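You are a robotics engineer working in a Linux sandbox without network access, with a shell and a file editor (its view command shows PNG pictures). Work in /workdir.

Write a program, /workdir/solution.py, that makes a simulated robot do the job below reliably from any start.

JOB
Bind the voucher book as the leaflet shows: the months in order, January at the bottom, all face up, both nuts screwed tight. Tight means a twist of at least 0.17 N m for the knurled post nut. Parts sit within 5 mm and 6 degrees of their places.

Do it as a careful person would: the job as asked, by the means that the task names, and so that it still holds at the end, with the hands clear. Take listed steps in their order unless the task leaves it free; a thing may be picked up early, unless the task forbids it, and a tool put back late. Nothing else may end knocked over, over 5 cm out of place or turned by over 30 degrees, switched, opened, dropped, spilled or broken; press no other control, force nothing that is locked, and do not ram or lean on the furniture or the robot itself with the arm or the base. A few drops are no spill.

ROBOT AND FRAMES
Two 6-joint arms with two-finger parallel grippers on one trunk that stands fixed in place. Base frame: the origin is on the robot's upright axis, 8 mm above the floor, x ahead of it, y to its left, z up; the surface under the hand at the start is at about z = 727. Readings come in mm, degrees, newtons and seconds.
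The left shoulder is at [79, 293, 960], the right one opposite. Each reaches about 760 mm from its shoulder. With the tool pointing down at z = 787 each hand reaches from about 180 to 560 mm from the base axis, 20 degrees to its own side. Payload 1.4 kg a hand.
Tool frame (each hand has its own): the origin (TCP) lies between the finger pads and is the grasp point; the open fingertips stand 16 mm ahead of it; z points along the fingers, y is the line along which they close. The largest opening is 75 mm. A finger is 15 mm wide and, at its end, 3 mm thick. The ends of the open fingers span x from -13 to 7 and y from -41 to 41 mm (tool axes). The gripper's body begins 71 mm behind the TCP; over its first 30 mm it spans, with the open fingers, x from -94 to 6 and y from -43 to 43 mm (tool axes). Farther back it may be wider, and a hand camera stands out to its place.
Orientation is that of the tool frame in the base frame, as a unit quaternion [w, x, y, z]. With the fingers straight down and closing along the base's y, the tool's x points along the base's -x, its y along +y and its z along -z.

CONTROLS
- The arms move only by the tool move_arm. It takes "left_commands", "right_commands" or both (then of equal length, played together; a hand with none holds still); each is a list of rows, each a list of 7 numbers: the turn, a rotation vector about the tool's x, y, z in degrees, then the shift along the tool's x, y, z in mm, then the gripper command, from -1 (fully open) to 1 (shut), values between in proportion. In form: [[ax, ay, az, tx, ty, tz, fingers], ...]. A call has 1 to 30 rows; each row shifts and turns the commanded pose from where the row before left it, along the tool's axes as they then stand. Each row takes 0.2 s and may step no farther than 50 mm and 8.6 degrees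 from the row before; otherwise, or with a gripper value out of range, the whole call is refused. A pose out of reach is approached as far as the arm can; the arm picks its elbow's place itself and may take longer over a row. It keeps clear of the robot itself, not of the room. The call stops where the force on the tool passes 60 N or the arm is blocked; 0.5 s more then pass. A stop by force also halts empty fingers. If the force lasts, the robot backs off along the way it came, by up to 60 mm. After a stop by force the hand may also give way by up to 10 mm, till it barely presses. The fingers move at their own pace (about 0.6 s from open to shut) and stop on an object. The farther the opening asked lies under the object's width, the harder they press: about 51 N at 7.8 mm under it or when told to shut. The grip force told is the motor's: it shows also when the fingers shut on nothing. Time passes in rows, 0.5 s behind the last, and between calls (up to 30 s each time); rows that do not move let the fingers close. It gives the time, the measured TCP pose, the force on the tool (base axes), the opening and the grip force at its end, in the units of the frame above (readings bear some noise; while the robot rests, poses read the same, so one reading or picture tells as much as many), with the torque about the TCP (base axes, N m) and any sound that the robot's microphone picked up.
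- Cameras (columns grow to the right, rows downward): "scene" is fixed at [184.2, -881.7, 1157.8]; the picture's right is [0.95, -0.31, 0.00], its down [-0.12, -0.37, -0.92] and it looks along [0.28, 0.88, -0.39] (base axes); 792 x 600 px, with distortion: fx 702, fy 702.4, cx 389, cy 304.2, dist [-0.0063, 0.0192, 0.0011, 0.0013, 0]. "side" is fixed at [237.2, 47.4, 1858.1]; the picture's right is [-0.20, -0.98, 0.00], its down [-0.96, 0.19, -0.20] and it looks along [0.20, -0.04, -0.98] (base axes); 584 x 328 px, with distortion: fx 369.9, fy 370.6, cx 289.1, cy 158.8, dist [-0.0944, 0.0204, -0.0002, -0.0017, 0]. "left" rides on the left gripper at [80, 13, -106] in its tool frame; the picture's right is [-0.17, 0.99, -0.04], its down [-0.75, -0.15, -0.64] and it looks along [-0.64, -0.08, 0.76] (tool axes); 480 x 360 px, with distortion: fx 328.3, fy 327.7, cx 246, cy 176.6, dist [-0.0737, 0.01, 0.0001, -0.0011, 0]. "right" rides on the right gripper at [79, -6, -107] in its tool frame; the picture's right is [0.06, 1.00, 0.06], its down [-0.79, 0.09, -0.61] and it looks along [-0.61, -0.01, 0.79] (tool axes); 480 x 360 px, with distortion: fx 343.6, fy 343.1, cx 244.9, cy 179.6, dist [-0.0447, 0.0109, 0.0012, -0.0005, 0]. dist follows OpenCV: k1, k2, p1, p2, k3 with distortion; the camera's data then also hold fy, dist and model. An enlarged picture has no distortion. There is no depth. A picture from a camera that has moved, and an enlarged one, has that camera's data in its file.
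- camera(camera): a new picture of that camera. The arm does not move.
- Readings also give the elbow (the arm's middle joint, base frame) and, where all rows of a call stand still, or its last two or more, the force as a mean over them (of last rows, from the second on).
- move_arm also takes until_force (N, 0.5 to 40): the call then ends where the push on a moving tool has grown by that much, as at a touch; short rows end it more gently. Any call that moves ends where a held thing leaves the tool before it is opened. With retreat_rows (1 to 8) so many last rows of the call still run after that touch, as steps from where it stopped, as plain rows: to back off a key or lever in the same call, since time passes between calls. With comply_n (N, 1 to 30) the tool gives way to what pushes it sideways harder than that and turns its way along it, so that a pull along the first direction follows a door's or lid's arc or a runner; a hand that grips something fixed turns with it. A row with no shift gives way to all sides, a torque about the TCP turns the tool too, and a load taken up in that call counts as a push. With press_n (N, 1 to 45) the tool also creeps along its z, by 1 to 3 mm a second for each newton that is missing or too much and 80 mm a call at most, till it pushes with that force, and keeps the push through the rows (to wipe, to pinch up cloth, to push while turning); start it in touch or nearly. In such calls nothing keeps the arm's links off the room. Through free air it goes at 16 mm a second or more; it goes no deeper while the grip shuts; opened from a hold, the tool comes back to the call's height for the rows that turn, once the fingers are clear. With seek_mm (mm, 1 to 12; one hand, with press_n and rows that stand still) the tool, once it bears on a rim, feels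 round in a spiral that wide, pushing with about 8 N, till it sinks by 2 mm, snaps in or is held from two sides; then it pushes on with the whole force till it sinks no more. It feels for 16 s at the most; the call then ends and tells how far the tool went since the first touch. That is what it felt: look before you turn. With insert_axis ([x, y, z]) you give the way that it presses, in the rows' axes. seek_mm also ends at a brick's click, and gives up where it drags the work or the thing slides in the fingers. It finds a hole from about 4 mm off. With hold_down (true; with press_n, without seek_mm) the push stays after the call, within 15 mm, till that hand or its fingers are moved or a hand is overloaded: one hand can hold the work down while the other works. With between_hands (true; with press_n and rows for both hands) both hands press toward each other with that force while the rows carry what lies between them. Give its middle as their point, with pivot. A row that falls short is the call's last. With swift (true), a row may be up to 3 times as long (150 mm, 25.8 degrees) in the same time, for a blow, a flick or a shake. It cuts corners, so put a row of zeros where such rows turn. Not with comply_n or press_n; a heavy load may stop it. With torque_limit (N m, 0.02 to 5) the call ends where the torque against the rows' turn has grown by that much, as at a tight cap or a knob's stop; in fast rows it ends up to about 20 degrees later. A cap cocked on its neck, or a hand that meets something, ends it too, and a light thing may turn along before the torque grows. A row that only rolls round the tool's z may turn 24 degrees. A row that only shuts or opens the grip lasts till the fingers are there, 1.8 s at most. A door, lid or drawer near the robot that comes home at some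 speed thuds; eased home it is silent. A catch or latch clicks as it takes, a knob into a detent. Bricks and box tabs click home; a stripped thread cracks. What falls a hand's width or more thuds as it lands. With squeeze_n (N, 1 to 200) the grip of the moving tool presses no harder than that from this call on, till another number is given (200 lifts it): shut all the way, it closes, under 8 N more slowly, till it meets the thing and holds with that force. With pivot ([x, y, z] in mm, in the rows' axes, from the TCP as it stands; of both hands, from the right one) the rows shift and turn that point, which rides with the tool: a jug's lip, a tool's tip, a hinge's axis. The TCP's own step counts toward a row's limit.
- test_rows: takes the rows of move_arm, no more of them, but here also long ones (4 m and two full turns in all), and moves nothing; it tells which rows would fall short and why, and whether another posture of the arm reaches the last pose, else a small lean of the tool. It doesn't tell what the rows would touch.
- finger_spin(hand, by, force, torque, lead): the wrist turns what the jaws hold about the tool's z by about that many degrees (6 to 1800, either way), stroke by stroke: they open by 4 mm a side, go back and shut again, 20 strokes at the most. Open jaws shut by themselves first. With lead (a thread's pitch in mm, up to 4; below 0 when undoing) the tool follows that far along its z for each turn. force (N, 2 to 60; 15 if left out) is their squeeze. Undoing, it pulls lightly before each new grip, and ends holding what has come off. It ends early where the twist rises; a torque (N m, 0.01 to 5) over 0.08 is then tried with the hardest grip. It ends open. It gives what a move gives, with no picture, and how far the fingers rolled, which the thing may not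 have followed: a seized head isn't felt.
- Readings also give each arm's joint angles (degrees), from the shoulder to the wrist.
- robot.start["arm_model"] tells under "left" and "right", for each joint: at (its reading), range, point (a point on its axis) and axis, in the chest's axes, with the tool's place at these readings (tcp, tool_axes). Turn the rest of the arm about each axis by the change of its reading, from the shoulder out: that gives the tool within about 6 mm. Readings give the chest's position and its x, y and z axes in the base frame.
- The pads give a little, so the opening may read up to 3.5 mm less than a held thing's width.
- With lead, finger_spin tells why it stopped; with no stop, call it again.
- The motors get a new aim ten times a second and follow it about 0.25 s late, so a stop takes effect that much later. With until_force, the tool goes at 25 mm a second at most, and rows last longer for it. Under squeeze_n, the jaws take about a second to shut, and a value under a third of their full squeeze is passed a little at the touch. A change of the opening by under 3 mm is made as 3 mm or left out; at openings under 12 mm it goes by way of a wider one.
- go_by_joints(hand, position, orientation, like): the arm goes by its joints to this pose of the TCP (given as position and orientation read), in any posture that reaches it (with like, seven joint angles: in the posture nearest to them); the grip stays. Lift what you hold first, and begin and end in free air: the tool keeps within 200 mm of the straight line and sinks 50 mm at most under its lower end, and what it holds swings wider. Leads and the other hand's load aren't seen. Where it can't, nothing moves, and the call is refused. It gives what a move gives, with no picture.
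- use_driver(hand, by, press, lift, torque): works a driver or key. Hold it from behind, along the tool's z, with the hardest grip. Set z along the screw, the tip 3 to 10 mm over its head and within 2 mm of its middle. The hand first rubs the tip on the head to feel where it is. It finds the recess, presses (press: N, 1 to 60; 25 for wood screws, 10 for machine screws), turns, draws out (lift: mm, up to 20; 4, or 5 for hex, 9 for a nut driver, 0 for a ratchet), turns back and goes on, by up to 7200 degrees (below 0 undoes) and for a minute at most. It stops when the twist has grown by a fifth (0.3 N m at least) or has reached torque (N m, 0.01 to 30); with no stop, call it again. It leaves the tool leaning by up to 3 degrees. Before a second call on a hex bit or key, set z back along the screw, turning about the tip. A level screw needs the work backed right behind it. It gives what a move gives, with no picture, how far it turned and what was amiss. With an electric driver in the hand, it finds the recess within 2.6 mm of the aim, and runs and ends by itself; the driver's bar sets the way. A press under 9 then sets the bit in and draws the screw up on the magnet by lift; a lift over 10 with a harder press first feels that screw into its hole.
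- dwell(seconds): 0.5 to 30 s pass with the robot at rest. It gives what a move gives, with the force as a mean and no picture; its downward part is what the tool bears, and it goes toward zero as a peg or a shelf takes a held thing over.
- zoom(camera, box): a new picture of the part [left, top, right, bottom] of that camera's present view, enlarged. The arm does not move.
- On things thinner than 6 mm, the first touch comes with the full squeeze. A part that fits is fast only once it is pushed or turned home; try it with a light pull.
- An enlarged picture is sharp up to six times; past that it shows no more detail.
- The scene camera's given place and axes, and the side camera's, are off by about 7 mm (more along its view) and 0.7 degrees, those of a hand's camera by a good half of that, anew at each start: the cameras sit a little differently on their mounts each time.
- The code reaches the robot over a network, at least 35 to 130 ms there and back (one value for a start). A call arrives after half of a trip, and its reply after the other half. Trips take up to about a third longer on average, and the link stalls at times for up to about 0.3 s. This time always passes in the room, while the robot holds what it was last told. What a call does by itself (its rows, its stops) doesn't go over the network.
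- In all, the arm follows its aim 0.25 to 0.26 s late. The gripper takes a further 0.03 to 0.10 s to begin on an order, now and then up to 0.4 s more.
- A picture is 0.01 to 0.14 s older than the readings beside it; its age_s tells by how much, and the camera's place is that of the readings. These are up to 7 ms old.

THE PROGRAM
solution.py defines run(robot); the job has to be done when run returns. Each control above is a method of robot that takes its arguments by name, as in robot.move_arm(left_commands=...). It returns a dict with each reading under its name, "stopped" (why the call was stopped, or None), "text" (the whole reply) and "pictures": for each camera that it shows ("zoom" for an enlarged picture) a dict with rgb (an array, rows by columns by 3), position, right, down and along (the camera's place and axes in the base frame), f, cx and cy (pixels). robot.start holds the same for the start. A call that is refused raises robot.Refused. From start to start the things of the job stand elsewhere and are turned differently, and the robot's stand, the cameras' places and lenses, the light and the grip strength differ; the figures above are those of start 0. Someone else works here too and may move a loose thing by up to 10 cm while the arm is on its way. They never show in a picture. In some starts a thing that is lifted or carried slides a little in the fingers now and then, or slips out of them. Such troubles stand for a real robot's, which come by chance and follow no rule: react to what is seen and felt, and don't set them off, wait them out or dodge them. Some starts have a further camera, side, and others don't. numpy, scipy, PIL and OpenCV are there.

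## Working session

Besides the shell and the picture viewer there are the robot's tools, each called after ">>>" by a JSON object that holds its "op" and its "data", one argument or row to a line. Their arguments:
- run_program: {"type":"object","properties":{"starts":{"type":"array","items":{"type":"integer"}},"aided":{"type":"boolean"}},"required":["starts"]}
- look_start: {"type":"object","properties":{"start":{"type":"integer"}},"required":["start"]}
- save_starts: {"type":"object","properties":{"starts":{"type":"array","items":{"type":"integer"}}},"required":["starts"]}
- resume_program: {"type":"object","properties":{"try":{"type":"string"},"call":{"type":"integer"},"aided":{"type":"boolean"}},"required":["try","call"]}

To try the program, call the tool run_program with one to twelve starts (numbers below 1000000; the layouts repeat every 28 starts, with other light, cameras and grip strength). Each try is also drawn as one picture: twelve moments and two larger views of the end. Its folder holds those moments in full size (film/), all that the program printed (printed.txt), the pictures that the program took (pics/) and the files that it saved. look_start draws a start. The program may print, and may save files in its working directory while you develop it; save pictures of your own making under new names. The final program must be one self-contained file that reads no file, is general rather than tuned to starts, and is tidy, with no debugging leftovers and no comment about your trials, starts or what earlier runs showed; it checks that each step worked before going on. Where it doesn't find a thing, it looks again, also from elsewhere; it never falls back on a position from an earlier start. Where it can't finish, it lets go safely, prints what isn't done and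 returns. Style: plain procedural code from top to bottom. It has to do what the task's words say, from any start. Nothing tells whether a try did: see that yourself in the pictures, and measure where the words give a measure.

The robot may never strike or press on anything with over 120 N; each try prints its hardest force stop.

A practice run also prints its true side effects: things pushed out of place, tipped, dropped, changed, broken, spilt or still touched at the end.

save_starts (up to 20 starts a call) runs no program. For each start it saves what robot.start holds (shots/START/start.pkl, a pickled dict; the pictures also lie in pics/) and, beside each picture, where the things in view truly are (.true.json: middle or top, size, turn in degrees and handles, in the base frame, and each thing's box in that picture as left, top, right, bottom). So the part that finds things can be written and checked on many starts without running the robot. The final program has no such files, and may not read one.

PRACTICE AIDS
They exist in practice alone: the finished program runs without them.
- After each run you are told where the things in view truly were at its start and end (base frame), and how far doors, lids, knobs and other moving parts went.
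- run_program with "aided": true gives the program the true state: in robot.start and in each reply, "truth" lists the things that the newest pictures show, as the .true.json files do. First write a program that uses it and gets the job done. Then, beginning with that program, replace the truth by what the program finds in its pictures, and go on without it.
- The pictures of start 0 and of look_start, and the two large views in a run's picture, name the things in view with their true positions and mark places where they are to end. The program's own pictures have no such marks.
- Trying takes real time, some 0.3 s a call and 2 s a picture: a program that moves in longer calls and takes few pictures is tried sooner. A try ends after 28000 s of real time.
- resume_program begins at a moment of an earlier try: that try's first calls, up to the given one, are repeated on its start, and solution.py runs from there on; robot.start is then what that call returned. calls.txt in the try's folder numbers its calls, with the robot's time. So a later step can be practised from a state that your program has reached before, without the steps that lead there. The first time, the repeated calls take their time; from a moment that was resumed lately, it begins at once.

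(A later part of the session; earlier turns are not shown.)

```bash
cd /workdir && cat src/e_parts.py && cat dev.py && cat t86.py
```

```text
# ---------------------------------------------------------------- knowing where the parts are

def kind_of(name):
    return "bundle" if name in MONTHS else name.split()[-1]


def shape_of(w, name):
    return "edge" if name == "bar" and w["on edge"] else kind_of(name)


def post_contrast(pictures, pose, scale):
    """How clearly two upright posts stand on a back at this pose."""
    contrasts = []
    for picture, post in itertools.product(pictures, POSTS):
        axis = apply(pose, [post * (1, 1, share) * scale for share in np.linspace(0.1, 0.95, 30)])
        aside = np.cross(UP, axis[0] - picture["camera"][:3, 3])
        places = [project(picture, axis + aside * offset / norm(aside)) for offset in (-6, 0, 6)]
        left, middle, right = (sample(picture["tone"], at) for at in places)
        ridge = np.minimum(norm(middle - left), norm(middle - right)) - norm(left - right)
        contrasts += list(np.clip(ridge, 0, 0.2)[sample(picture["free"], places[1]) > 0.99])
    return np.mean(contrasts) if len(contrasts) > 10 else 0.0


def likeness(pictures, kind, pose, scale):
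    """Over 1 where the face at this pose is coloured like such a part, and the right way round."""
    if kind == "bundle":
        return print_contrast(pictures, pose, scale) / 0.2
    areas = {"cover": (((-40, 40), (-22, -3)), ((-32, 32), (5, 25))), "bar": (((-30, 30), (-4, 4)),) * 2,
             "back": (((-65, 65), (-30, 0)), ((-30, 30), (0, 30))), "nut": (((5, 9), (-4, 4)), ((-1, 1), (-1, 1))),
             "edge": (((-50, 50), (-2, 2)), ((-50, 50), (-36, 36)))}
    patches = [patch(pictures, pose, scale, *area) for area in areas[kind]]
    if patches[0] is None or patches[1] is None:
        return 0.0
    first, second = (np.median(values, 0) + 5 for values in patches)
    if kind == "cover":
        return min(first[1] / second[1] / 2, second[0] / second[1] / 1.25 + first[1] / second[1] / 50)
    if kind == "back":
        return min(first[0] / first[1], second[0] / second[1]) / 1.3
    if kind == "nut":
        return min(first[0] / first[2] / 1.5, first[0] / second[0] / 1.1)
    # The rack's rails are shaped like the bar's narrow side, but are browner than the table.
    greyer = second[0] / second[2] * first[2] / first[0] / 1.04 if kind == "edge" else np.inf
    return min(1.5 * first.min() / first.max(), greyer)


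def candidates(w, pictures, kind, centre, reach, most, yaws=None):
    """Fits of a kind of part round centre whose edges and colours are right, best first."""
    found, scale = [], w["scale"]
    for match_score, pose in search(pictures, kind, scale, centre, reach, yaws, most):
        if w["leaflet"] and (np.abs(apply(inv(w["leaflet"][0]), pose[:3, 3])) < w["leaflet"][1]).all():
            continue
        best = nearest(pictures, pose)
        if yaws is None and kind in ("bundle", "cover"):
            pose = max(pose, pose @ HALF_TURN, key=lambda turned: likeness(best, kind, turned, scale))
        if yaws is None and kind == "back":
            pose = max(pose, pose @ HALF_TURN, key=lambda turned: post_contrast(best, turned, scale))
        result = fit(best, kind, scale, pose, 3 if kind in ("cover", "bar") else 1, 3)
        if 0.3 < result["score"] < 0.75 and kind in PRINTED + ("bar",):
            tilted = fit(best, kind, scale, fit(best, kind, scale, result["pose"], 8, 10)["pose"], 8, 10)
            result = tilted if tilted["score"] > result["score"] + 0.08 else result
        # Brass that mirrors a lamp loses its colour, so a clear outline is enough for a nut.
        alike = likeness(best, kind, result["pose"], scale) > 1 or kind == "nut" and match_score > 0.55
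        if result["score"] > 0.55 and result["seen"] > 0.45 and alike:
            found.append(dict(result, kind=kind, merit=result["score"] + match_score, pictures=best))
    return sorted(found, key=lambda result: -result["merit"])


def covered(w, parts, point):
    """Whether a point lies over or under one of the parts."""
    return any((np.abs(apply(inv(pose), point)[:2]) < corners(kind_of(name), w["scale"])[0, :2]).all()
               for name, pose in parts.items() if name != "rack")


def find_parts(w, pictures, names):
    """The poses of those of the named parts that the survey's pictures show."""
    parts, scale = {}, w["scale"]

    def anywhere(kind, most, lifts=(0,)):
        found = [result for lift in lifts
                 for result in candidates(w, pictures, kind, (520, 30, resting(w, kind) + lift), (350, 620), most)]
        return sorted((r for r in found if not covered(w, parts, r["pose"][:3, 3])), key=lambda r: -r["merit"])

    on_rack = (0, SIZE["rack"][2] * scale)
    for name, lifts in (("back", (0,)), ("cover", on_rack)):
        if name in names:
            parts.update(zip([name], (result["pose"] for result in anywhere(name, 6, lifts))))
    months, found = [name for name in MONTHS if name in names], anywhere("bundle", 18)
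    if months and found:
        costs = np.array([month_costs(r["pictures"], r["pose"], scale) + 3 * (1.6 - r["merit"]) for r in found])
        costs = np.minimum(costs[:, [MONTHS.index(name) for name in months]], 3)
        log("month costs", costs[linear_sum_assignment(costs)], len(found))
        parts.update({months[j]: found[i]["pose"] for i, j in zip(*linear_sum_assignment(costs)) if costs[i, j] < 3})
    if "bar" in names:
        parts.update(zip(["bar"], (result["pose"] for result in anywhere("bar", 20, on_rack))))
    parts.update(zip([name for name in NUTS if name in names], (result["pose"] for result in anywhere("nut", 8))))
    return parts


def find_leaflet(w, pictures):
    """The box that the leaflet fills, as its pose and half size, from the straight white edge of its foot; or None."""
    cell, half, middle, found = 3.0, 200, np.array([740, 30, w["table"]]), []
    tones = np.float32(np.log(colours(pictures, frame(None, middle), level_grid((0, 0, 0), half, half, cell)) + 20))
    white = 2 * tones.min(2) - tones.max(2)
    for yaw in range(-130, -50):
        grid = level_grid((0, 0, 0), 180, 50, cell) @ rot(z=yaw).T
        rows = sample(white, grid[..., :2] / cell + half)
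        sums = np.cumsum(np.nan_to_num(np.clip(rows[4:] - rows[:-4], 0, 0.4)) - 0.28, 1)
        runs = sums - np.minimum.accumulate(sums, 1)
        i, j = np.unravel_index(runs.argmax(), runs.shape)
        found.append((runs[i, j], yaw, grid[i + 2, sums[i, :j + 1].argmin()], grid[i + 2, j]))
    _, yaw, first, last = max(found, key=lambda rated: rated[0])
    pose = hinge("z", yaw, middle + (first + last) / 2) @ frame(rot(x=LEAFLET_SLOPE)) @ frame(None, (0, 150, -100))
    return (pose, (norm(last - first) / 2, 200, 100)) if norm(last - first) > 300 else None


def rack_under(w, parts):
    """The pose of the rack, with y away from the robot, from the cover or the bar that lies on it; or None."""
    for name, offset in (("cover", 22), ("bar", -43)):
        if name in parts and parts[name][2, 3] > resting(w, name) + 6:
            pose = levelled(parts[name], resting(w, "rack"))
            return (pose if pose[0, 1] > 0 else pose @ HALF_TURN) @ frame(None, (0, offset * w["scale"], 0))
    return None

import os; os.environ["OPENBLAS_NUM_THREADS"]="1"
import pickle,glob,json,time,sys,os,re
import numpy as np, cv2
np.set_printoptions(precision=2,suppress=True,linewidth=200)
def source(): return ''.join(open(f).read() for f in sorted(glob.glob('/workdir/src/*.py'))).rstrip()+'\n'
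import types,linecache
linecache.cache['/workdir/main.py']=(0,None,source().splitlines(True),'/workdir/main.py')
m=types.ModuleType('m'); exec(compile(source(),'/workdir/main.py','exec'),m.__dict__); sys.modules['m']=m; m.log=print
from mont import mont
def things(L):
    T={}
    for t in L:
        n=t['name'].split()[0].capitalize() if 'bundle' in t['name'] else t['name'].split()[-1]
        b='bundle' in t['name']
        c=np.array([*t['centre'][:2],t['foot_top_z'][1] if n!='back' else t['foot_top_z'][0]+6])-b*m.rot(z=t['yaw'])@[6,0,0]
        T[n]=m.frame(m.rot(z=t['yaw']),c)
        if n=='back': T['scale']=(t['size'][0]+t['size'][2])/279; T['table']=t['foot_top_z'][0]
    return T
def truth(s): return things([t for f in glob.glob(f'/workdir/shots/{s}/pics/*.true.json') for t in json.load(open(f))['things']])
def draw(p,items=(),k=1):
    im=cv2.resize(p['rgb'],None,fx=k,fy=k,interpolation=cv2.INTER_CUBIC)
    for kind,scale,T,col in items:
        P=m.outline(kind)[0]*scale if isinstance(kind,str) else np.array(kind,float)*scale
        for u in m.project(p,m.apply(T,P)): cv2.circle(im,tuple(((np.clip((u+.5)*k-.5,-99,9999))*16).round().astype(int).tolist()),12,col,-1,cv2.LINE_AA,4)
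    return im
def ortho(pics,T,xr,yr,k=1):
    U,V=np.meshgrid(np.arange(xr[0],xr[1],1/k),-np.arange(-yr[1],-yr[0],1/k)); G=m.apply(T,np.stack([U,V,0*U],-1));a=0;b=1e-30
    for p in pics:
        uv=m.project(p,G);wt=(m.sample(p['free'],uv)/m.norm(G-p['camera'][:3,3])**8)[...,None];a=a+wt*m.sample(p['rgb'],uv);b=b+wt
    return (a/b).astype(np.uint8)
def slim(p): return {k:v for k,v in p.items() if k not in('tone','free')}
def fat(p,w=None):
    p['tone']=np.log(p['rgb'].astype(np.float32)+40)*1.15
    if w: m.register(w,p)
    return p
class Fake:
    def __init__(s,st): s.start=st
cv2.setNumThreads(1)
if __name__=='__main__': open('/workdir/main.py','w').write(source())
from harness import *
# replay every bar recognition with the new code, showing rival shapes
for d in sorted(glob.glob('runs/04[359]_start*')):
    ck=None;cam=None;o=[];leaf=None
    for l in open(d+'/log.txt'):
        if l.startswith('CK'): ck=int(l.split()[1]);w=None
        if ' camera ' in l: cam=int(l.split()[0][1:])
        if l.startswith('STEP bar bind') and w: 
            w['parts']['bar']=m.seat(w,'bar',-(m.POSTS[0,2]-m.stack_height(w))*w['scale'])
        if l.startswith('SEEN bar') or ('49_start31' in d and ' camera ' in l and cam in(692,694)):
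            if w is None:
                w=pickle.load(open(f'{d}/ck{ck}.pkl','rb'));[w[h].setdefault('stand',np.eye(4)) for h in m.HANDS];w.setdefault('prints',{})
                if leaf is None: add_leaflet(w,d[5:]+'/../'+d[5:]) if 0 else add_leaflet(w,d[5:]);leaf=w['leaflet']
                w['leaflet']=leaf
            v=np.array(re.findall(r'-?\d+\.\d*',l.split('[')[1]),float) if '[' in l else np.zeros(6)
            last=w['parts']['bar'];old=last@m.frame(m.rot(*v[:3]),v[3:])
            p=fat(pickle.load(open(f'{d}/p/{cam}.pkl','rb')),w)
            got=[];m.log=lambda *a:got.append(a)
            ok=m.recognise(w,p,'bar',40,24) or m.recognise(w,p,'bar',130)
            dd=m.norm((w['parts']['bar']-old)[:3,3])
            ed=m.candidates(w,[p],'edge',(*last[:2,3],m.resting(w,'edge')),130,5)
            o.append((f"{cam}:{got[-1][2][0]}{got[-1][3]}"+(f'(d{dd:.0f})' if dd>2.5 else '') if ok else f'{cam}:NONE')+(f"[e{ed[0]['score']:.2f} {ed[0]['merit']:.2f} L{m.likeness([p],'edge',ed[0]['pose'],w['scale']):.2f}]" if ed and ed[0]['score']>.7 else ''))
    print(d[5:],*o,flush=True)
```

```bash
cd /workdir && cat src/h_look.py src/i_act.py
```

```text
# ---------------------------------------------------------------- looking

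def survey(w, nudge=0.0):
    """Pictures of the whole table from both hands."""
    pictures = []
    for hand in HANDS:
        use(w, hand)
        travel(w, hand, park_pose(w, hand), FULL_OPENING)
        for pose in survey_poses(w, hand, nudge):
            follow(w, hand, swing(w[hand], aimed(w, hand), pose) + [pose])
            pictures.append(snap(w, hand))
    return pictures


def view_pose(w, hand, pose, distance):
    """A pose from which the hand's camera looks at a part as steeply and freely as it can."""
    arm, boxes, mount = w[hand], room(w), w[hand]["mount"]
    focus = apply(mount, np.array([0, -0.17, 1]) * distance)
    free = free_view(arm["lens"], mount, FULL_OPENING)
    ring = apply(pose, [(x, y, 0) for x in (-62, -30, 0, 30, 72) for y in (-28, 0, 28)])
    inward, options = bearing(arm["base"] - pose[:3, 3]), []
    for turn, pitch, lean in itertools.product(range(-120, 121, 20), (30, 15, 0, -15), range(0, 51, 10)):
        tool = tool_pose(pose[:3, 3], inward + turn, 0, math.copysign(lean, turn)) @ frame(rot(y=pitch)) @ frame(None, -focus)
        camera = tool @ mount
        slant = math.degrees(math.acos((camera[2, 3] - pose[2, 3]) / norm(camera[:3, 3] - pose[:3, 3])))
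        hidden = 1 - sample(free, pixels(arm["lens"], apply(inv(camera), ring))).mean()
        options.append((max(slant, 12) + 60 * hidden + 0.06 * norm(rotvec(inv(tool) @ aimed(w, hand))), tool))
    for _, tool in sorted(options, key=lambda option: option[0]):
        if slack(arm, tool) > 4 and clearance(w, hand, boxes, tool, FULL_OPENING) > 18:
            return tool
    return park_pose(w, hand) if distance > 400 else view_pose(w, hand, pose, distance + 50)


def by_the_posts(w, pose, reach=90):
    return norm(pose[:2, 3] - w["parts"]["back"][:2, 3]) < reach


def on_posts(w, picture, name):
    """Looks for a part on the posts by its print, and notes its pose if it is there."""
    kind, depth = kind_of(name), (POSTS[0, 2] - stack_height(w)) * w["scale"]
    guesses = [seat(w, kind, height) @ frame(rot(droop, 0, turn))
               for height in np.arange(-depth, 4, 4) for droop in (0, 14) for turn in (-3, 0, 3)]
    score, pose = find_print(picture, kind, w["scale"], w["prints"][name], guesses)
    log("PRINT", name, round(float(score), 2), difference(w["parts"][name], pose))
    if score > SAME_PRINT:
        w["parts"][name] = pose
    return score > SAME_PRINT


def is_part(w, picture, name, found):
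    """Whether a fit shows this very part."""
    kind, pose, scale = kind_of(name), found["pose"], w["scale"]
    if any(kind_of(other) == kind and other != name and norm((pose - at)[:3, 3]) < 18 for other, at in w["parts"].items()):
        return False
    if kind in PRINTED and by_the_posts(w, pose, 50):
        return name in w["prints"] and find_print(picture, kind, scale, w["prints"][name], [pose])[0] > SAME_PRINT
    if kind == "nut":
        return True
    if found["kind"] == "edge":
        return found["score"] > 0.85 and not by_the_posts(w, pose, 50)
    if found["score"] < 0.7 or pose[2, 3] > w["table"] + 45 and not by_the_posts(w, pose, 50):
        return False
    if kind == "bundle":
        costs, unmoved = month_costs([picture], pose, scale), norm((pose - w["parts"][name])[:2, 3]) < 25
        return costs[MONTHS.index(name)] <= min(costs.min(), 2.5) + unmoved
    return True


def recognise(w, picture, name, reach, turn=None):
    """Looks for a part round its last place, and notes its pose and its print if it is there."""
    kind, last, scale = kind_of(name), w["parts"][name], w["scale"]
    if name in w["prints"] and by_the_posts(w, last, 60) and on_posts(w, picture, name):
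        return True
    yaws = None if turn is None or kind == "nut" else bearing(last[:3, 0]) + np.arange(-turn, turn + 1, 3)
    lifts = [0]
    if kind == "nut":
        lifts += [(SIZE["back"][2] + stack_height(w) + over_bar) * scale for over_bar in (-SIZE["bar"][2], 3)]
    if name in LAYERS:
        others = [-3, 10, *range(stack_height(w) + 7, 130 * by_the_posts(w, last), 12)]
        lifts = [last[2, 3] - resting(w, kind)]
        lifts += [lift * scale for lift in others if abs(lift * scale - lifts[0]) > 5]
    fits = []
    for shape, lift in [(kind, lift) for lift in lifts] + [("edge", 0)] * (kind == "bar"):
        fits += [found for found in candidates(w, [picture], shape, (*last[:2, 3], resting(w, shape) + lift), reach, 5, yaws)
                 if is_part(w, picture, name, found)]
        if any(kind == "nut" or found["score"] > 0.85 for found in fits):
            break
    if fits:
        found = max(fits, key=lambda found: found["merit"])
        log("SEEN", name, found["kind"], round(found["score"], 2), difference(last, found["pose"]))
        w["parts"][name] = found["pose"]
        if kind == "bar":
            w["on edge"] = found["kind"] == "edge"
        if kind in PRINTED and (name not in w["prints"] or min(found["score"], found["seen"]) > 0.8):
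            w["prints"][name] = relief(picture, kind, scale, found["pose"])
    return bool(fits)


def wide_views(w, hand, pose):
    """Pictures of the surroundings of a pose, one after the other."""
    for step in ((0, 0, 0), (-50, 80, 0), (50, 80, 0), (50, -80, 0), (-50, -80, 0)):
        travel(w, hand, view_pose(w, hand, shifted(pose, step), 300), FULL_OPENING)
        yield snap(w, hand)


def look(w, hand, name, tool=None):
    """Finds a loose part from close by; if it has gone, searches round its place and then the whole table."""
    use(w, hand)
    for _ in range(3):
        last = w["parts"][name]
        travel(w, hand, view_pose(w, hand, last, 195) if tool is None else tool, FULL_OPENING)
        close, tool = snap(w, hand), None
        if recognise(w, close, name, 40, 24) or recognise(w, close, name, 130):
            if norm(w["parts"][name][:3, 3] - last[:3, 3]) < 35:
                for other in neighbours(w, name, 125):
                    if sample(close["free"], project(close, apply(w["parts"][other], corners(kind_of(other), 1)))).sum() > 2:
                        recognise(w, close, other, 50, 30)
                return
        elif not any(recognise(w, picture, name, 190) for picture in wide_views(w, hand, last)):
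            w["surveys"] += 1
            if w["surveys"] <= MOST_SURVEYS:
                w["parts"].update(find_parts(w, survey(w), [part for part in ORDER if part not in w["bound"]]))
            break
    raise RuntimeError(f"{name} wasn't where it had been")


def find_book(w, picture):
    """Looks for the book by the topmost print or by its bare back, and notes its pose if it is there."""
    printed, scale = [name for name in w["bound"] if name in w["prints"]], w["scale"]
    if not printed:
        return recognise(w, picture, "back", 130)
    kind, height = kind_of(printed[-1]), sum(SIZE[kind_of(name)][2] for name in printed) * scale
    top = shifted(w["parts"]["back"], height * UP)
    guesses = [pose @ turn for _, pose in search([picture], kind, scale, top[:3, 3], 130) for turn in (np.eye(4), HALF_TURN)]
    score, pose = find_print(picture, kind, scale, w["prints"][printed[-1]], guesses + [top])
    log("BOOK", round(float(score), 2), difference(top, pose))
    if score > 0.8:
        w["parts"]["back"] = levelled(pose, np.clip(top[2, 3], pose[2, 3] - 2, pose[2, 3] + 4) - height)
    return score > 0.8


def off_its_post(w, name):
    return w["parts"][name][:3, 3] - post_tips(w)[NUTS.index(name)]


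def on_its_post(w, name):
    return off_its_post(w, name)[2] > 0 and norm(off_its_post(w, name)[:2]) < 15


def look_at_book(w):
    """Finds the book anew; the nuts that are on it go along."""
    mounted = [name for name in NUTS if name in w["bound"] or on_its_post(w, name)]
    use(w, BINDER)
    for _ in range(3):
        last = w["parts"]["back"]
        top = shifted(last, stack_height(w) * w["scale"] * UP)
        travel(w, BINDER, view_pose(w, BINDER, top, 300 - stack_height(w)), FULL_OPENING)
        if not any(find_book(w, picture) for picture in itertools.chain([snap(w, BINDER)], wide_views(w, BINDER, top))):
            break
        for name in mounted:
            w["parts"][name] = shifted(w["parts"][name], -off_its_post(w, name) * (1, 1, 0))
        if norm((w["parts"]["back"] - last)[:3, 3]) < 30:
            return
    raise RuntimeError("the book isn't to be seen")


# ---------------------------------------------------------------- moving parts on the table

def width_of(w, name):
    return (5.7 if name == "back" else SIZE[kind_of(name)][1]) * w["scale"]


def holds(w, hand, name):
    return -5.5 < opening(w, hand) - width_of(w, name) < 3 and w["reply"][hand + "_finger_force"] > 1.0


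def bear(w, hand, least, most):
    """Moves the tool up or down till it presses on what is under it with between least and most newtons."""
    for _ in range(5):
        force = w["reply"][hand + "_wrist_force"][2]
        if least <= force <= most:
            return
        straight(w, hand, shifted(aimed(w, hand), np.clip((force - (least + most) / 2) / 3.5, -5, 4) * UP))


def straddle(w, hand, name, grip):
    """Lowers the open fingers round a part till they barely touch; tells whether they got down beside it."""
    kind, tool = kind_of(name), w["parts"][name] @ grip
    travel(w, hand, shifted(tool, LIFT * UP), spread(w, kind))
    straight(w, hand, shifted(tool, 14 * UP))
    trim(w, hand)
    straight(w, hand, shifted(tool, -DIG[kind] * UP), 6)
    bear(w, hand, -3, 3.2)
    log("STRADDLE", (here(w, hand) - tool)[:3, 3])
    return (here(w, hand) - tool)[2, 3] < 6


def line_up(w, hand, name):
    """Corrects a part's pose by a look from the hand that hovers over it."""
    picture, kind, last = snap(w, hand), kind_of(name), w["parts"][name]
    yaws = bearing(last[:3, 0]) + np.arange(-9, 10, 3)
    guesses = [pose for lift in (0, 5) for _, pose in search([picture], kind, w["scale"], last[:3, 3] + lift * UP, 30, yaws)]
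    best = max((fit([picture], kind, w["scale"], pose, 2, 5) for pose in guesses + [last]), key=lambda result: result["score"])
    log("LINE UP", round(best["score"], 2), round(best["seen"], 2), (best["pose"] - last)[:3, 3])
    if best["score"] > 0.62:
        w["parts"][name] = levelled(best["pose"], best["pose"][2, 3])


def take(w, hand, name, grip):
    """Grips a part lightly."""
    arm, kind, width = w[hand], kind_of(name), width_of(w, name)
    if not straddle(w, hand, name, grip):
        rise(w, hand, 24)
        line_up(w, hand, name)
        straddle(w, hand, name, grip)
    fingers(w, hand, max(0, width - BITE[kind]), squeeze_n=SQUEEZE[kind])
    log("GRIP", name, hand, round(opening(w, hand) / w["scale"], 1), w["reply"][hand + "_finger_force"], (here(w, hand) - w["parts"][name] @ grip)[:3, 3], round(grip[2, 0], 2))
    for share in (0.65, 0.55, 0.45):
        if kind not in PRINTED or abs(opening(w, hand) - width) < 1.3:
            break
        bowed = opening(w, hand) < width
        fingers(w, hand, width + 5, squeeze_n=15)
        fingers(w, hand, width - BITE[kind], squeeze_n=SQUEEZE[kind] * (share if bowed else 1.5))
        log("GRIP AGAIN", round(opening(w, hand) / w["scale"], 1), w["reply"][hand + "_finger_force"])
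    if not holds(w, hand, name):
        raise RuntimeError(f"the fingers missed {name}")
    arm.update(load=name, held=inv(grip))


def pick(w, hand, name, grip):
    take(w, hand, name, grip)
    over_posts = post_tips(w)[0, 2] + 20 - w["parts"][name][2, 3]
    among_posts = name != "back" and by_the_posts(w, w["parts"][name], 60)
    straight(w, hand, shifted(w["parts"][name] @ grip, max(LIFT, over_posts * among_posts) * UP), 12)


def let_go(w, hand):
    """Opens the fingers and notes where that leaves the part."""
    arm, name = w[hand], w[hand]["load"]
    w["parts"][name], arm["load"] = levelled(here(w, hand) @ arm["held"], resting(w, kind_of(name))), None
    fingers(w, hand, spread(w, kind_of(name)))


def rise(w, hand, height=LIFT):
    straight(w, hand, raised(w[hand], aimed(w, hand), aimed(w, hand)[2, 3] + height), 20)


def put(w, hand, spot):
    tool = spot @ inv(w[hand]["held"])
    travel(w, hand, shifted(tool, LIFT * UP))
    straight(w, hand, tool, 8)
    let_go(w, hand)
    rise(w, hand)


def carry(w, hand, name, grip, spot):
    pick(w, hand, name, grip)
    put(w, hand, spot)


def drag(w, hand, name, grip, spot):
    take(w, hand, name, grip)
    straight(w, hand, shifted(spot @ grip, 3 * UP), 10)
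    let_go(w, hand)
    rise(w, hand)


def push(w, hand, name, way, end, press):
    most = 4 + press
    fingers(w, hand, 0, squeeze_n=200)
    travel(w, hand, shifted(way[0], LIFT * UP))
    straight(w, hand, shifted(way[0], 14 * UP))
    trim(w, hand)
    w["parts"][name] = end
    straight(w, hand, shifted(way[0], -press * UP), 6)
    for pose in way[1:]:
        straight(w, hand, shifted(pose, -press * UP), 6)
        trim(w, hand, 0.3, (1, 1, 0))
        # Leaning fingers that are pushed tip first can wedge on the table.
        press -= max(0, w["reply"][hand + "_wrist_force"][2] - most) / 2
    straight(w, hand, shifted(way[-1], 0.5 * (way[-2] - way[-1])[:3, 3] + 6 * UP))
    rise(w, hand)
    trim(w, hand)


# ---------------------------------------------------------------- binding

def see_load(w):
    """Measures how the part sits in the binding hand."""
    arm, picture = w[BINDER], snap(w, BINDER)
    kind, results = kind_of(arm["load"]), []
    for slide, turn in ((0, 0), (-7, 0), (7, 0), (0, 12), (0, -12), (-14, 0), (14, 0)):
        result = {"pose": picture["tool"] @ arm["held"] @ frame(rot(y=turn), (slide, 0, 0))}
        for _ in range(2):
            result = fit([picture], kind, w["scale"], result["pose"], 4, 4)
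        results.append((min(result["score"], result["groups"][4:].max()), result["pose"]))
        if results[-1][0] > 0.85:
            break
    score, pose = max(results, key=lambda rated: rated[0])
    log("HELD", round(score, 2), difference(picture["tool"] @ arm["held"], pose))
    if score < 0.6:
        raise RuntimeError(f"{arm['load']} sits badly in the fingers")
    arm["held"] = inv(picture["tool"]) @ pose
    return picture


def post_tips(w):
    return apply(w["parts"]["back"], POSTS * w["scale"])


def seat(w, kind, height):
    """The pose of a part whose holes are in line with the posts, with its underside at a height over their tips."""
    book, scale = w["parts"]["back"], w["scale"]
    return book @ frame(None, (0, (POSTS[0, 1] - HOLES[kind][0][1]) * scale, (POSTS[0, 2] + SIZE[kind][2]) * scale + height))


def peek_pose(w):
    """The pose nearest to threading from which both tips show past the fingers and the held part."""
    arm, name = w[BINDER], w[BINDER]["load"]
    free = free_view(arm["lens"], arm["mount"], opening(w, BINDER))
    for low, high in blocks(w, name):
        box = apply(inv(arm["mount"]) @ arm["held"], np.array(list(itertools.product(*zip(low, high)))) * w["scale"])
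        cv2.fillConvexPoly(free, cv2.convexHull(pixels(arm["lens"], box).round().astype(np.int32)), 0)
    rings = np.array([tip + 7 * rot(z=angle)[:, 0] for tip in post_tips(w) for angle in range(0, 360, 45)])
    steps = [hinge("z", turn, (x, y, 0)) for turn in range(-25, 11, 5) for x in range(-60, 61, 6) for y in range(-70, 31, 5)]
    for step in sorted(steps, key=lambda step: norm(apply(step, POSTS) - POSTS).sum()):
        tool = seat(w, kind_of(name), 12) @ step @ inv(arm["held"])
        if sample(free, pixels(arm["lens"], apply(inv(tool @ arm["mount"]), rings))).min() > 0.9 and slack(arm, tool) > 0:
            return tool
    raise RuntimeError("the posts can't be seen past the part")


def close_up(w, picture, point):
    """An enlarged picture round a point that the binding hand's camera sees."""
    half = np.array([60, 45])
    middle = np.clip(project(picture, point), half, picture["rgb"].shape[1::-1] - half)
    return snap(w, BINDER, (*middle - half, *middle + half))


def see_tips(w, picture):
    """Corrects the book's pose from the tips of its posts; their spacing tells how far away they are."""
    found = [find_tip(close_up(w, picture, guess), guess, w["scale"]) for guess in post_tips(w)]
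    (near, far), scores = zip(*found)
    eye, stretch = picture["camera"][:3, 3], norm(POSTS[1] - POSTS[0]) * w["scale"] / norm(far - near)
    log("TIPS", np.array([near, far] - post_tips(w))[:, :2].ravel(), np.array(scores), round(80 / stretch, 1))
    if min(scores) < 0.27 or abs(stretch - 1) > 0.035:
        return False
    middle = eye + stretch * ((near + far) / 2 - eye)
    w["parts"]["back"] = hinge("z", bearing(far - near), middle) @ frame(None, -POSTS.mean(0) * w["scale"])
    return True


def hole_offsets(w):
    """Where the lower ends of the held part's holes are, from the tips of the posts."""
    holes = hole_points(w, kind_of(w[BINDER]["load"]), 1)
    return apply(here(w, BINDER) @ w[BINDER]["held"], holes) - post_tips(w)


def feel_down(w, tool, depth, radius):
    """Lowers the tool in small circles, so that a hole that is a little off finds its post."""
    circles = [shifted(tool, radius * math.sin(math.pi * share) ** 0.5 * rot(z=900 * share)[:, 0] - depth * share * UP)
               for share in np.linspace(0.05, 0.999, 18)]
    follow(w, BINDER, circles)


def thread(w, name):
    """Brings the holes of the held part over both posts; tells whether that worked."""
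    arm, kind = w[BINDER], kind_of(name)
    travel(w, BINDER, shifted(peek_pose(w), 16 * UP))
    for retry in range(4):
        if retry == 0:
            see_load(w)
        straight(w, BINDER, peek_pose(w), 15)
        trim(w, BINDER)
        if not see_tips(w, see_load(w)):
            return False
        for height in (8, 5, 3):
            straight(w, BINDER, seat(w, kind, height) @ inv(arm["held"]), 15)
            trim(w, BINDER, 0.5)
        log("OVER", hole_offsets(w).ravel())
        feel_down(w, seat(w, kind, 2) @ inv(arm["held"]), 7, 1.2 + 0.5 * retry)
        see_load(w)
        log("DOWN", hole_offsets(w).ravel())
        if hole_offsets(w)[:, 2].max() < -1.5:
            feel_down(w, seat(w, kind, -5) @ inv(arm["held"]), 9, 0.8)
            see_load(w)
            log("DEEP", hole_offsets(w).ravel())
            if hole_offsets(w)[:, 2].max() < -9.5:
                return True
        straight(w, BINDER, shifted(aimed(w, BINDER), (12 - hole_offsets(w)[:, 2].min()) * UP), 5)
    return False


def height_on_posts(w, name):
    """How far over its place on the stack a part is, at each of its holes; None if it isn't on both posts."""
    kind = kind_of(name)
    holes = apply(inv(w["parts"]["back"]) @ w["parts"][name], np.pad(HOLES[kind], ((0, 0), (0, 1))) * w["scale"]) / w["scale"]
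    holes = holes[holes[:, 0].argsort()] - SIZE[kind][2] * UP
    if norm((holes - POSTS)[:, :2]).max() > 7:
        return None
    return holes[:, 2] - stack_height(w)


def in_place(w, name):
    heights = height_on_posts(w, name)
    log("HEIGHTS", heights)
    return heights is not None and heights.mean() < 3.5 and heights.max() < 6


def press_down(w, name):
    """Pushes a part that hangs on the posts down with the shut fingers, beginning at its higher end."""
    book, scale, heights = w["parts"]["back"], w["scale"], height_on_posts(w, name)
    top = POSTS[heights.argmax()] * (0.6, 1, 1) + 20 * UP
    bottom = (0, POSTS[0, 1], max(stack_height(w) + SIZE[kind_of(name)][2] - 2, POSTS[0, 2] - 62))
    ways = [[book @ tool_pose(np.multiply(point, scale), heading) @ frame(None, (0, 0, -16)) for point in (top, bottom)]
            for heading in (-90, 90)]
    start, end = max(ways, key=lambda way: slack(w[BINDER], way[0]))
    use(w, BINDER)
    fingers(w, BINDER, 0, squeeze_n=200)
    travel(w, BINDER, start)
    w["parts"][name] = shifted(w["parts"][name], -heights.mean() * scale * UP)
    straight(w, BINDER, end, 5, until_force=35)
    straight(w, BINDER, shifted(end, (start[2, 3] - end[2, 3]) * UP))


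def lay_on(w, name):
    """Threads the held part, leads it down the posts, lets go and tells whether it lies on the stack."""
    arm, kind = w[BINDER], kind_of(name)
    if not thread(w, name):
        free_hands(w)
        look_at_book(w)
        return False
    room_left = (POSTS[0, 2] - stack_height(w)) * w["scale"]
    depth = min(room_left - 2, 60)
    # A part that slips here is on the posts already and is best left to slide down them.
    attempt(w, straight, BINDER, seat(w, kind, -depth) @ inv(arm["held"]), 6)
    let_go(w, BINDER)
    w["parts"][name] = seat(w, kind, -room_left)
    rise(w, BINDER, depth + 24)
    return recognise(w, snap(w, BINDER), name, 14, 6) and in_place(w, name)
```

```bash
cd /workdir && cat src/ii_nuts.py src/j_run.py; cat harness.py; cat full_dev.py; cat R
```

```text
# ---------------------------------------------------------------- the nuts

def see_nut(w, picture, guess, reach):
    """The pose of a nut near the fingers, and the enlarged picture that it is taken from."""
    for pose in [pose for _, pose in search([picture], "nut", w["scale"], guess[:3, 3], reach, most=2)] + [guess]:
        enlarged = close_up(w, picture, pose[:3, 3] - 5 * UP)
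        for _ in range(2):
            result = fit([enlarged], "nut", w["scale"], pose, 1, 1.5)
            pose = result["pose"]
        log("NUT", round(result["score"], 2), (pose - guess)[:3, 3], (inv(picture["tool"]) @ pose)[:3, 3])
        if result["score"] > 0.65:
            return pose, enlarged
    raise RuntimeError("the nut isn't between the fingers")


def held_upright(w):
    """Whether the held nut has its collar down, which leaves its top plain between the bore and the rim."""
    picture = snap(w, BINDER)
    pose, enlarged = see_nut(w, picture, picture["tool"] @ w[BINDER]["held"], 9)
    spokes = np.array([np.outer(np.arange(5, 10, 0.5), rot(z=angle)[:, 0]) for angle in range(0, 360, 10)])
    tones = sample(cv2.GaussianBlur(enlarged["tone"], (0, 0), 1.5), project(enlarged, apply(pose, spokes * w["scale"])))
    return np.median(np.abs(np.diff(tones.mean(2))).max(1)) < 0.13


def turn_over(w, name):
    """Takes the held nut to a free spot and rolls it over there, gripping it anew while it stands on its rim."""
    boxes, now = room(w, name), aimed(w, BINDER)

    def tool(spot, pitch, height):
        return tool_pose((*spot[:2, 3], w["table"] + height), bearing(spot[:3, 0]), pitch) @ frame(None, (0, 0, -9))

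    w["turns"] += 1
    spot = free_spot(w, name, lambda spot: norm(difference(now, tool(spot, 0, 0))) + abs(spot[0, 3] - 480),
                     lambda spot: all(can_grip(w, BINDER, name, tool(spot, pitch, 9), boxes, 8) for pitch in (30, 0, -47)))
    if spot is None:
        raise RuntimeError("there is no room to turn the nut over")
    travel(w, BINDER, tool(spot, 0, LIFT + 9))
    straight(w, BINDER, tool(spot, 0, 8), 8)
    w["parts"][name], w[BINDER]["load"] = spot, None
    for before, after in ((8, 12.5), (12, 11)):
        fingers(w, BINDER, width_of(w, name) + 8)
        straight(w, BINDER, tool(spot, 30, before))
        fingers(w, BINDER, 0)
        follow(w, BINDER, line(tool(spot, 30, 22), tool(spot, -47, 22)) + [tool(spot, -47, after)])
    fingers(w, BINDER, spread(w, "nut"))
    rise(w, BINDER)


def turned(w, pose, angle):
    """The tool's pose after it has turned a nut clockwise by an angle."""
    return frame(rot(z=-angle) @ pose[:3, :3], pose[:3, 3] - angle / 360 * LEAD * w["scale"] * UP)


def over_post(w, name, height, angle=0.0):
    """The tool's pose that has the held nut at a height over its post, and turned clockwise by an angle."""
    tool = nut_pose(w, post_tips(w)[NUTS.index(name)], STROKE / 2 - angle)
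    underside = apply(tool @ w[BINDER]["held"], -SIZE["nut"][2] * w["scale"] * UP)
    return shifted(tool, tool[:3, 3] + height * UP - underside)


def start_nut(w, name):
    """Sets the held nut on its post, gives it half a turn and tries by a light pull whether the thread has taken."""
    arm, post = w[BINDER], NUTS.index(name)
    if w["turns"] < MOST_TURNS and not held_upright(w):
        turn_over(w, name)
        return False
    travel(w, BINDER, over_post(w, name, 22))
    for retry in range(4):
        straight(w, BINDER, over_post(w, name, 30), 5)
        free_pull = -w["reply"][BINDER + "_wrist_force"][2]
        picture, guess = snap(w, BINDER), post_tips(w)[post]
        arm["held"] = inv(picture["tool"]) @ see_nut(w, picture, picture["tool"] @ arm["held"], 9)[0]
        tip, score = find_tip(close_up(w, picture, guess), guess, w["scale"])
        log("TIP", tip - guess, round(score, 2))
        if score < 0.27:
            break
        w["parts"]["back"] = shifted(w["parts"]["back"], tip - guess)
        for height in (18, 11, 7, 4.5):
            straight(w, BINDER, over_post(w, name, height), 15)
            trim(w, BINDER, 0.5)
        log("OVER", hole_offsets(w)[post])
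        feel_down(w, over_post(w, name, 3), 6 + retry, 1.2 + 0.5 * retry)
        bear(w, BINDER, 4, 10)
        log("DOWN", hole_offsets(w)[post], w["reply"][BINDER + "_wrist_force"][2])
        pressed = (aimed(w, BINDER) - over_post(w, name, 0))[2, 3] - LEAD / 2
        follow(w, BINDER, [over_post(w, name, pressed, angle) for angle in range(12, STROKE + 1, 12)], swift=True)
        for lift in (4, 6, 8, 10):
            straight(w, BINDER, over_post(w, name, pressed + lift, STROKE), 2)
            log("PULL", free_pull, w["reply"][BINDER + "_wrist_force"][2], hole_offsets(w)[post])
            if -w["reply"][BINDER + "_wrist_force"][2] > free_pull + 2.2:
                straight(w, BINDER, over_post(w, name, pressed + 2, STROKE), 3)
                seated = here(w, BINDER) @ arm["held"]
                let_go(w, BINDER)
                w["parts"][name] = frame(None, seated[:3, 3])
                return True
        rise(w, BINDER, 16)
        follow(w, BINDER, [over_post(w, name, 22, angle) for angle in range(STROKE, -1, -20)], swift=True)
    free_hands(w)
    look_at_book(w)
    return False


def reach_for_nut(w, name):
    """Brings the open fingers round a nut on its post, turned back for a stroke, and gives the tool's pose there."""
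    def tool():
        return nut_pose(w, w["parts"][name][:3, 3] + 5.5 * UP, STROKE / 2)

    if norm(aimed(w, BINDER)[:3, 3] - tool()[:3, 3]) > 15:
        look_at_book(w)
        travel(w, BINDER, shifted(tool(), 22 * UP), spread(w, "nut"))
        w["parts"][name] = see_nut(w, snap(w, BINDER), w["parts"][name], 25)[0]
    back = STROKE / 2 - wrap(bearing(aimed(w, BINDER)[:3, 0]) - bearing(tool()[:3, 0]) + STROKE / 2)
    angles = np.linspace(back, 0, 2 + int(abs(back) / 21))[1:]
    follow(w, BINDER, [aimed(w, BINDER)] + [turned(w, tool(), angle) for angle in angles], spread(w, "nut"), swift=True)
    for _ in range(3):
        step = (see_nut(w, snap(w, BINDER), w["parts"][name], 25)[0] - w["parts"][name])[:3, 3]
        w["parts"][name] = shifted(w["parts"][name], step / 2 if norm(step) < 4 else step)
        w["parts"]["back"] = shifted(w["parts"]["back"], off_its_post(w, name) * (1, 1, 0))
        if norm(step) < 4:
            break
        straight(w, BINDER, tool())
    return tool()


def tighten(w, name):
    """Turns a nut in small steps, pressing the book to the table; tells whether the twist was reached."""
    straight(w, BINDER, turned(w, reach_for_nut(w, name), 28))
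    fingers(w, BINDER, 0, squeeze_n=200)
    free = aimed(w, BINDER)
    bear(w, BINDER, 28, 42)
    pressed, twists = aimed(w, BINDER), [0.0, 0.0]
    for angle in range(6, 55, 6):
        follow(w, BINDER, [turned(w, pressed, angle)])
        twists.append(w["reply"][BINDER + "_moment"][2])
        tight = twists[-1] > PEAK_TWIST or np.mean(twists[-3:]) > LASTING_TWIST
        if tight:
            break
    log("TWIST", twists[2:], tight)
    follow(w, BINDER, [turned(w, free, angle - 6)] * 3, spread(w, "nut"))
    if tight:
        rise(w, BINDER)
    return tight


def screw_down(w, name):
    """Turns a nut down its thread, bearing on it so that the book stays put; tells whether it is tight on the bar."""
    free_strokes = 0
    for _ in range(24):
        tool = reach_for_nut(w, name)
        gap = (w["parts"][name] - w["parts"]["back"])[2, 3] - (stack_height(w) + SIZE["nut"][2]) * w["scale"]
        log("GAP", round(gap, 1))
        stroke = [turned(w, shifted(tool, -(5 if angle < STROKE else 0) * UP), angle) for angle in range(0, STROKE + 1, 20)]
        if not follow(w, BINDER, [aimed(w, BINDER)] + stroke, 0, swift=True, squeeze_n=SQUEEZE["nut"], torque_limit=0.12):
            w["parts"][name] = turned(w, w["parts"][name], STROKE)
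            free_strokes += 1
        elif (gap < 4 or free_strokes > 6) and tighten(w, name):
            return True
    return False

# ---------------------------------------------------------------- the job

def prepare(w, pictures):
    """Adds a survey to the pictures, calibrates the arms and finds the parts; tells whether all were found."""
    names = ("back",) + ORDER
    pictures += survey(w, 25 if pictures else 0)
    if adjust(w, pictures):
        w["leaflet"] = find_leaflet(w, pictures)
        w["parts"] = find_parts(w, pictures, names)
        rack = rack_under(w, w["parts"])
        if rack is not None:
            w["parts"]["rack"] = rack
    return all(name in w["parts"] for name in names)


def advance(w, name):
    """Takes the next step toward binding a part, after a fresh look; tells whether the part is in its place."""
    if name in LAYERS and by_the_posts(w, w["parts"][name], 60):
        look(w, BINDER, name, seat(w, "bundle", 30) @ binding_grasps(w, "bundle")[0])
        if in_place(w, name):
            return True
        if height_on_posts(w, name) is not None:
            press_down(w, name)
            return False
    if name in NUTS:
        look_at_book(w)
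        if by_the_posts(w, w["parts"][name], 70):
            look(w, BINDER, name)
        if on_its_post(w, name):
            return screw_down(w, name)
    nearer = HANDS[int(w["parts"][name][1, 3] < 0)]
    deed, hand, part, plan = next_step(w, name, [nearer, OTHER[nearer]])
    for first in (True, False):
        look(w, hand, part, shifted(w["parts"][part] @ plan[0], 55 * UP) if deed == "bind" else None)
        seen = hand, part
        deed, hand, part, plan = next_step(w, name, [hand, OTHER[hand]] if first else [hand])
        if seen == (hand, part):
            break
    else:
        return False
    log("STEP", part, deed, hand)
    if deed == "bind":
        pick(w, hand, name, *plan)
        return start_nut(w, name) and screw_down(w, name) if name in NUTS else lay_on(w, name)
    if deed == "look":
        raise RuntimeError(f"there is no way to get at {name}")
    {"carry": carry, "drag": drag, "push": push}[deed](w, hand, part, *plan)
    if part == "back":
        look_at_book(w)
        return suits_binding(w, w["parts"]["back"])
    return False


def free_hands(w):
    """Lifts the hands clear and puts down what they still hold."""
    for hand in HANDS:
        arm = w[hand]
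        if arm["load"] and not holds(w, hand, arm["load"]):
            let_go(w, hand)
        elif not arm["load"] and opening(w, hand) > 3 and w["reply"][hand + "_finger_force"] > 1:
            fingers(w, hand, min(FULL_OPENING, opening(w, hand) + 15), squeeze_n=200)
        height = 175 if "back" not in w["parts"] or by_the_posts(w, aimed(w, hand), 80) else 70
        rise(w, hand, max(0, w["table"] + height - aimed(w, hand)[2, 3]))
        if arm["load"]:
            name, grip, now, boxes = arm["load"], inv(arm["held"]), aimed(w, hand) @ arm["held"], room(w, arm["load"])
            spot = free_spot(w, name, lambda spot: norm(difference(now, spot)),
                             lambda spot: can_grip(w, hand, name, spot @ grip, boxes, 10))
            put(w, hand, w["parts"][name] if spot is None else spot)
    return True


def attempt(w, action, *arguments):
    """Tells whether an action succeeded, or gives None if it ended in a mishap."""
    try:
        return bool(action(w, *arguments))
    except (RuntimeError, w["robot"].Refused) as mishap:
        log("MISHAP", mishap)
        w["mishap"] = str(mishap)
        return None


def insist(w, times, action, *arguments):
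    """Repeats an action till it succeeds, and frees the hands after each mishap."""
    for _ in range(times):
        checkpoint(w, arguments)
        outcome = attempt(w, action, *arguments)
        if outcome:
            return True
        if outcome is None and not any(attempt(w, free_hands) for _ in range(4)):
            break
    return False


def withdraw(w):
    free_hands(w)
    for hand in HANDS:
        use(w, hand)
    return True


def bind(w):
    """Builds the book from the back up; gives what is left to do."""
    if not w["bound"] and not insist(w, MOST_STEPS, advance, "back"):
        return "the back isn't within reach, so nothing is bound"
    for name in ORDER[len(w["bound"]):]:
        if not insist(w, MOST_STEPS, advance, name):
            return "not bound are " + ", ".join(ORDER[len(w["bound"]):])
        if name in LAYERS:
            del w["parts"][name]
        w["bound"].append(name)
    # The second nut presses the bundles together, which takes the load off the first.
    return None if insist(w, 5, tighten, NUTS[0]) else "the first nut may be loose"


def run(robot):
    w = begin(robot)
    if insist(w, 2, prepare, []):
        undone = bind(w)
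    else:
        undone = "nothing is bound; not found are " + ", ".join(name for name in ("back",) + ORDER if name not in w["parts"])
    if not insist(w, 2, withdraw):
        print("The hands couldn't be withdrawn.")
    print(f"Not done: {undone}. Last mishap: {w['mishap']}." if undone else "The book is bound and both nuts are tight.")
"""Development wrapper: logs every call, keeps truth, writes checkpoints."""
from dev import *
import traceback
LOG=[None]
def log(*a):
    if LOG[0] is None: LOG[0]=open('log.txt','w')
    print(*a,file=LOG[0],flush=True)
class Logged:
    def __init__(s,robot,n=0):
        LOG[0]=None
        s.r=robot; s.start=robot.start; s.Refused=robot.Refused; s.n=n; s.T={}; s.raw={}; s.note(robot.start)
    def note(s,rep):
        if rep.get('truth'):
            s.last=rep['truth']
            s.T.update(things(rep['truth']))
            s.raw.update({(t['name'].split()[0].capitalize() if 'bundle' in t['name'] else t['name'].split()[-1]):dict(t,n=s.n) for t in rep['truth']})
    def __getattr__(s,name):
        def call(**k):
            rep=getattr(s.r,name)(**k); s.n+=1; s.note(rep)
            if name in('camera','zoom'): log(f'  #{s.n} {name} {k}'); return rep
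            hs=[h for h in m.HANDS if h+'_commands' in k or k.get('hand')==h] or m.HANDS
            o={a:b for a,b in k.items() if 'commands' not in a}
            for h in hs:
                if h+'_position' in rep:
                    log(f"  #{s.n} t={rep['clock']:.1f} {name} {h[0]} n={len(k.get(h+'_commands',[]))} {o or ''} p={rep[h+'_position']} F={rep.get(h+'_mean force',rep[h+'_wrist_force'])} M={rep[h+'_moment']} gap={rep[h+'_opening']} grip={rep[h+'_finger_force']} {rep['stopped'] or ''}",{a:b for a,b in rep.items() if not a.startswith(('left_','right_','chest','left joints','right joints','stopped')) and a not in('stopped','text','clock','pictures','truth')} or '')
            if name!='move_arm': log('     ',[l for l in rep['text'].split('\n') if not l.startswith(('left_','right_','chest','clock'))])
            return rep
        return call
def save(x,name): pickle.dump(x,open(name,'wb'))
def tr(robot,n):
    t=robot.raw.get(n); return None if t is None else (n,t['n'],t['centre'],t['yaw'],t['tilt'],t['foot_top_z'])
m.log=log
def after_survey(robot,s):
    import t10
    w,pics,T=None,None,None
    st,pics,T=pickle.load(open(f'/workdir/runs/007_start{s}/survey.pkl','rb'))
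    w=pickle.load(open(f'/workdir/runs/007_start{s}/w.pkl','rb')); w0=m.begin(Fake(st))
    for h in m.HANDS: w[h]['aim']=m.to_read(w0[h],m.park_pose(w0,h))
    w['robot']=Logged(robot,72); w['reply']=robot.start
    return w,[fat(p,w) for p in pics],T
def checkpoint(w,name):
    R=w['robot'];log('CK',R.n,str(name)[:22].replace(chr(10),''),round(time.time()-T0));save({k:v for k,v in w.items() if k not in('robot','reply')},f'ck{R.n}.pkl')
T0=time.time()
m.checkpoint=checkpoint
if not hasattr(m,'snap0'):
    m.snap0=m.snap
    def snap(w,hand,box=None):
        p=m.snap0(w,hand,box);os.makedirs('p',exist_ok=True);q=slim(p);q['n']=w['robot'].n;save(q,f"p/{q['n']}.pkl");return p
    m.snap=snap
def from_ck(robot,run,n):
    w=pickle.load(open(glob.glob(f'/workdir/runs/{run}*/ck{n}.pkl')[0],'rb'));w['robot']=Logged(robot,n);w['reply']=robot.start;w.setdefault('surveys',0);w.setdefault('turns',0);w.setdefault('knocks',0);w.setdefault('on edge',False);add_leaflet(w,run);w.setdefault('mishap','');w.setdefault('prints',{});[w[h].setdefault('stand',np.eye(4)) for h in m.HANDS];return w
def surveyed(robot,s):
    w,pics,T=after_survey(robot,s);st=pickle.load(open(f'/workdir/runs/007_start{s}/survey.pkl','rb'))[0];w0=m.begin(Fake(st))
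    for h in m.HANDS: w[h]={**w0[h],**w[h]}
    w['bound']=[];w['parts']['rack']=m.rack_under(w,w['parts']);return w
def add_leaflet(w,run):
    if 'leaflet' in w: return
    d=sorted(glob.glob(f'/workdir/runs/{run}*'))[0];[w[h].setdefault('stand',np.eye(4)) for h in m.HANDS];w.setdefault('on edge',False)
    n=sorted(int(re.findall(r'ck(\d+)',f)[0]) for f in glob.glob(d+'/ck*.pkl'))[1]
    w['leaflet']=m.find_leaflet(w,[fat(pickle.load(open(f,'rb')),w) for f in glob.glob(d+'/p/*.pkl') if int(os.path.basename(f)[:-4])<=n])
import sys; sys.path.insert(0,'/workdir')
from harness import *
def run(robot):
    m.run(Logged(robot))
#!/bin/bash
# ./R run call [parts...]: driver that resumes from a checkpoint
run=$1; n=$2; shift; shift
cat > /workdir/solution.py <<F
import sys; sys.path.insert(0,'/workdir')
from harness import *
def run(robot):
    w=from_ck(robot,'$run',$n);names=[x.replace('_',' ') for x in "$*".split()]
    if not names: log("END",m.bind(w)); return m.withdraw(w)
    for n in names:
        if not m.insist(w,18,m.advance,n): break
        if n in m.LAYERS: del w["parts"][n]
        if n in m.ORDER: w["bound"].append(n)
    checkpoint(w,'end')
F
```

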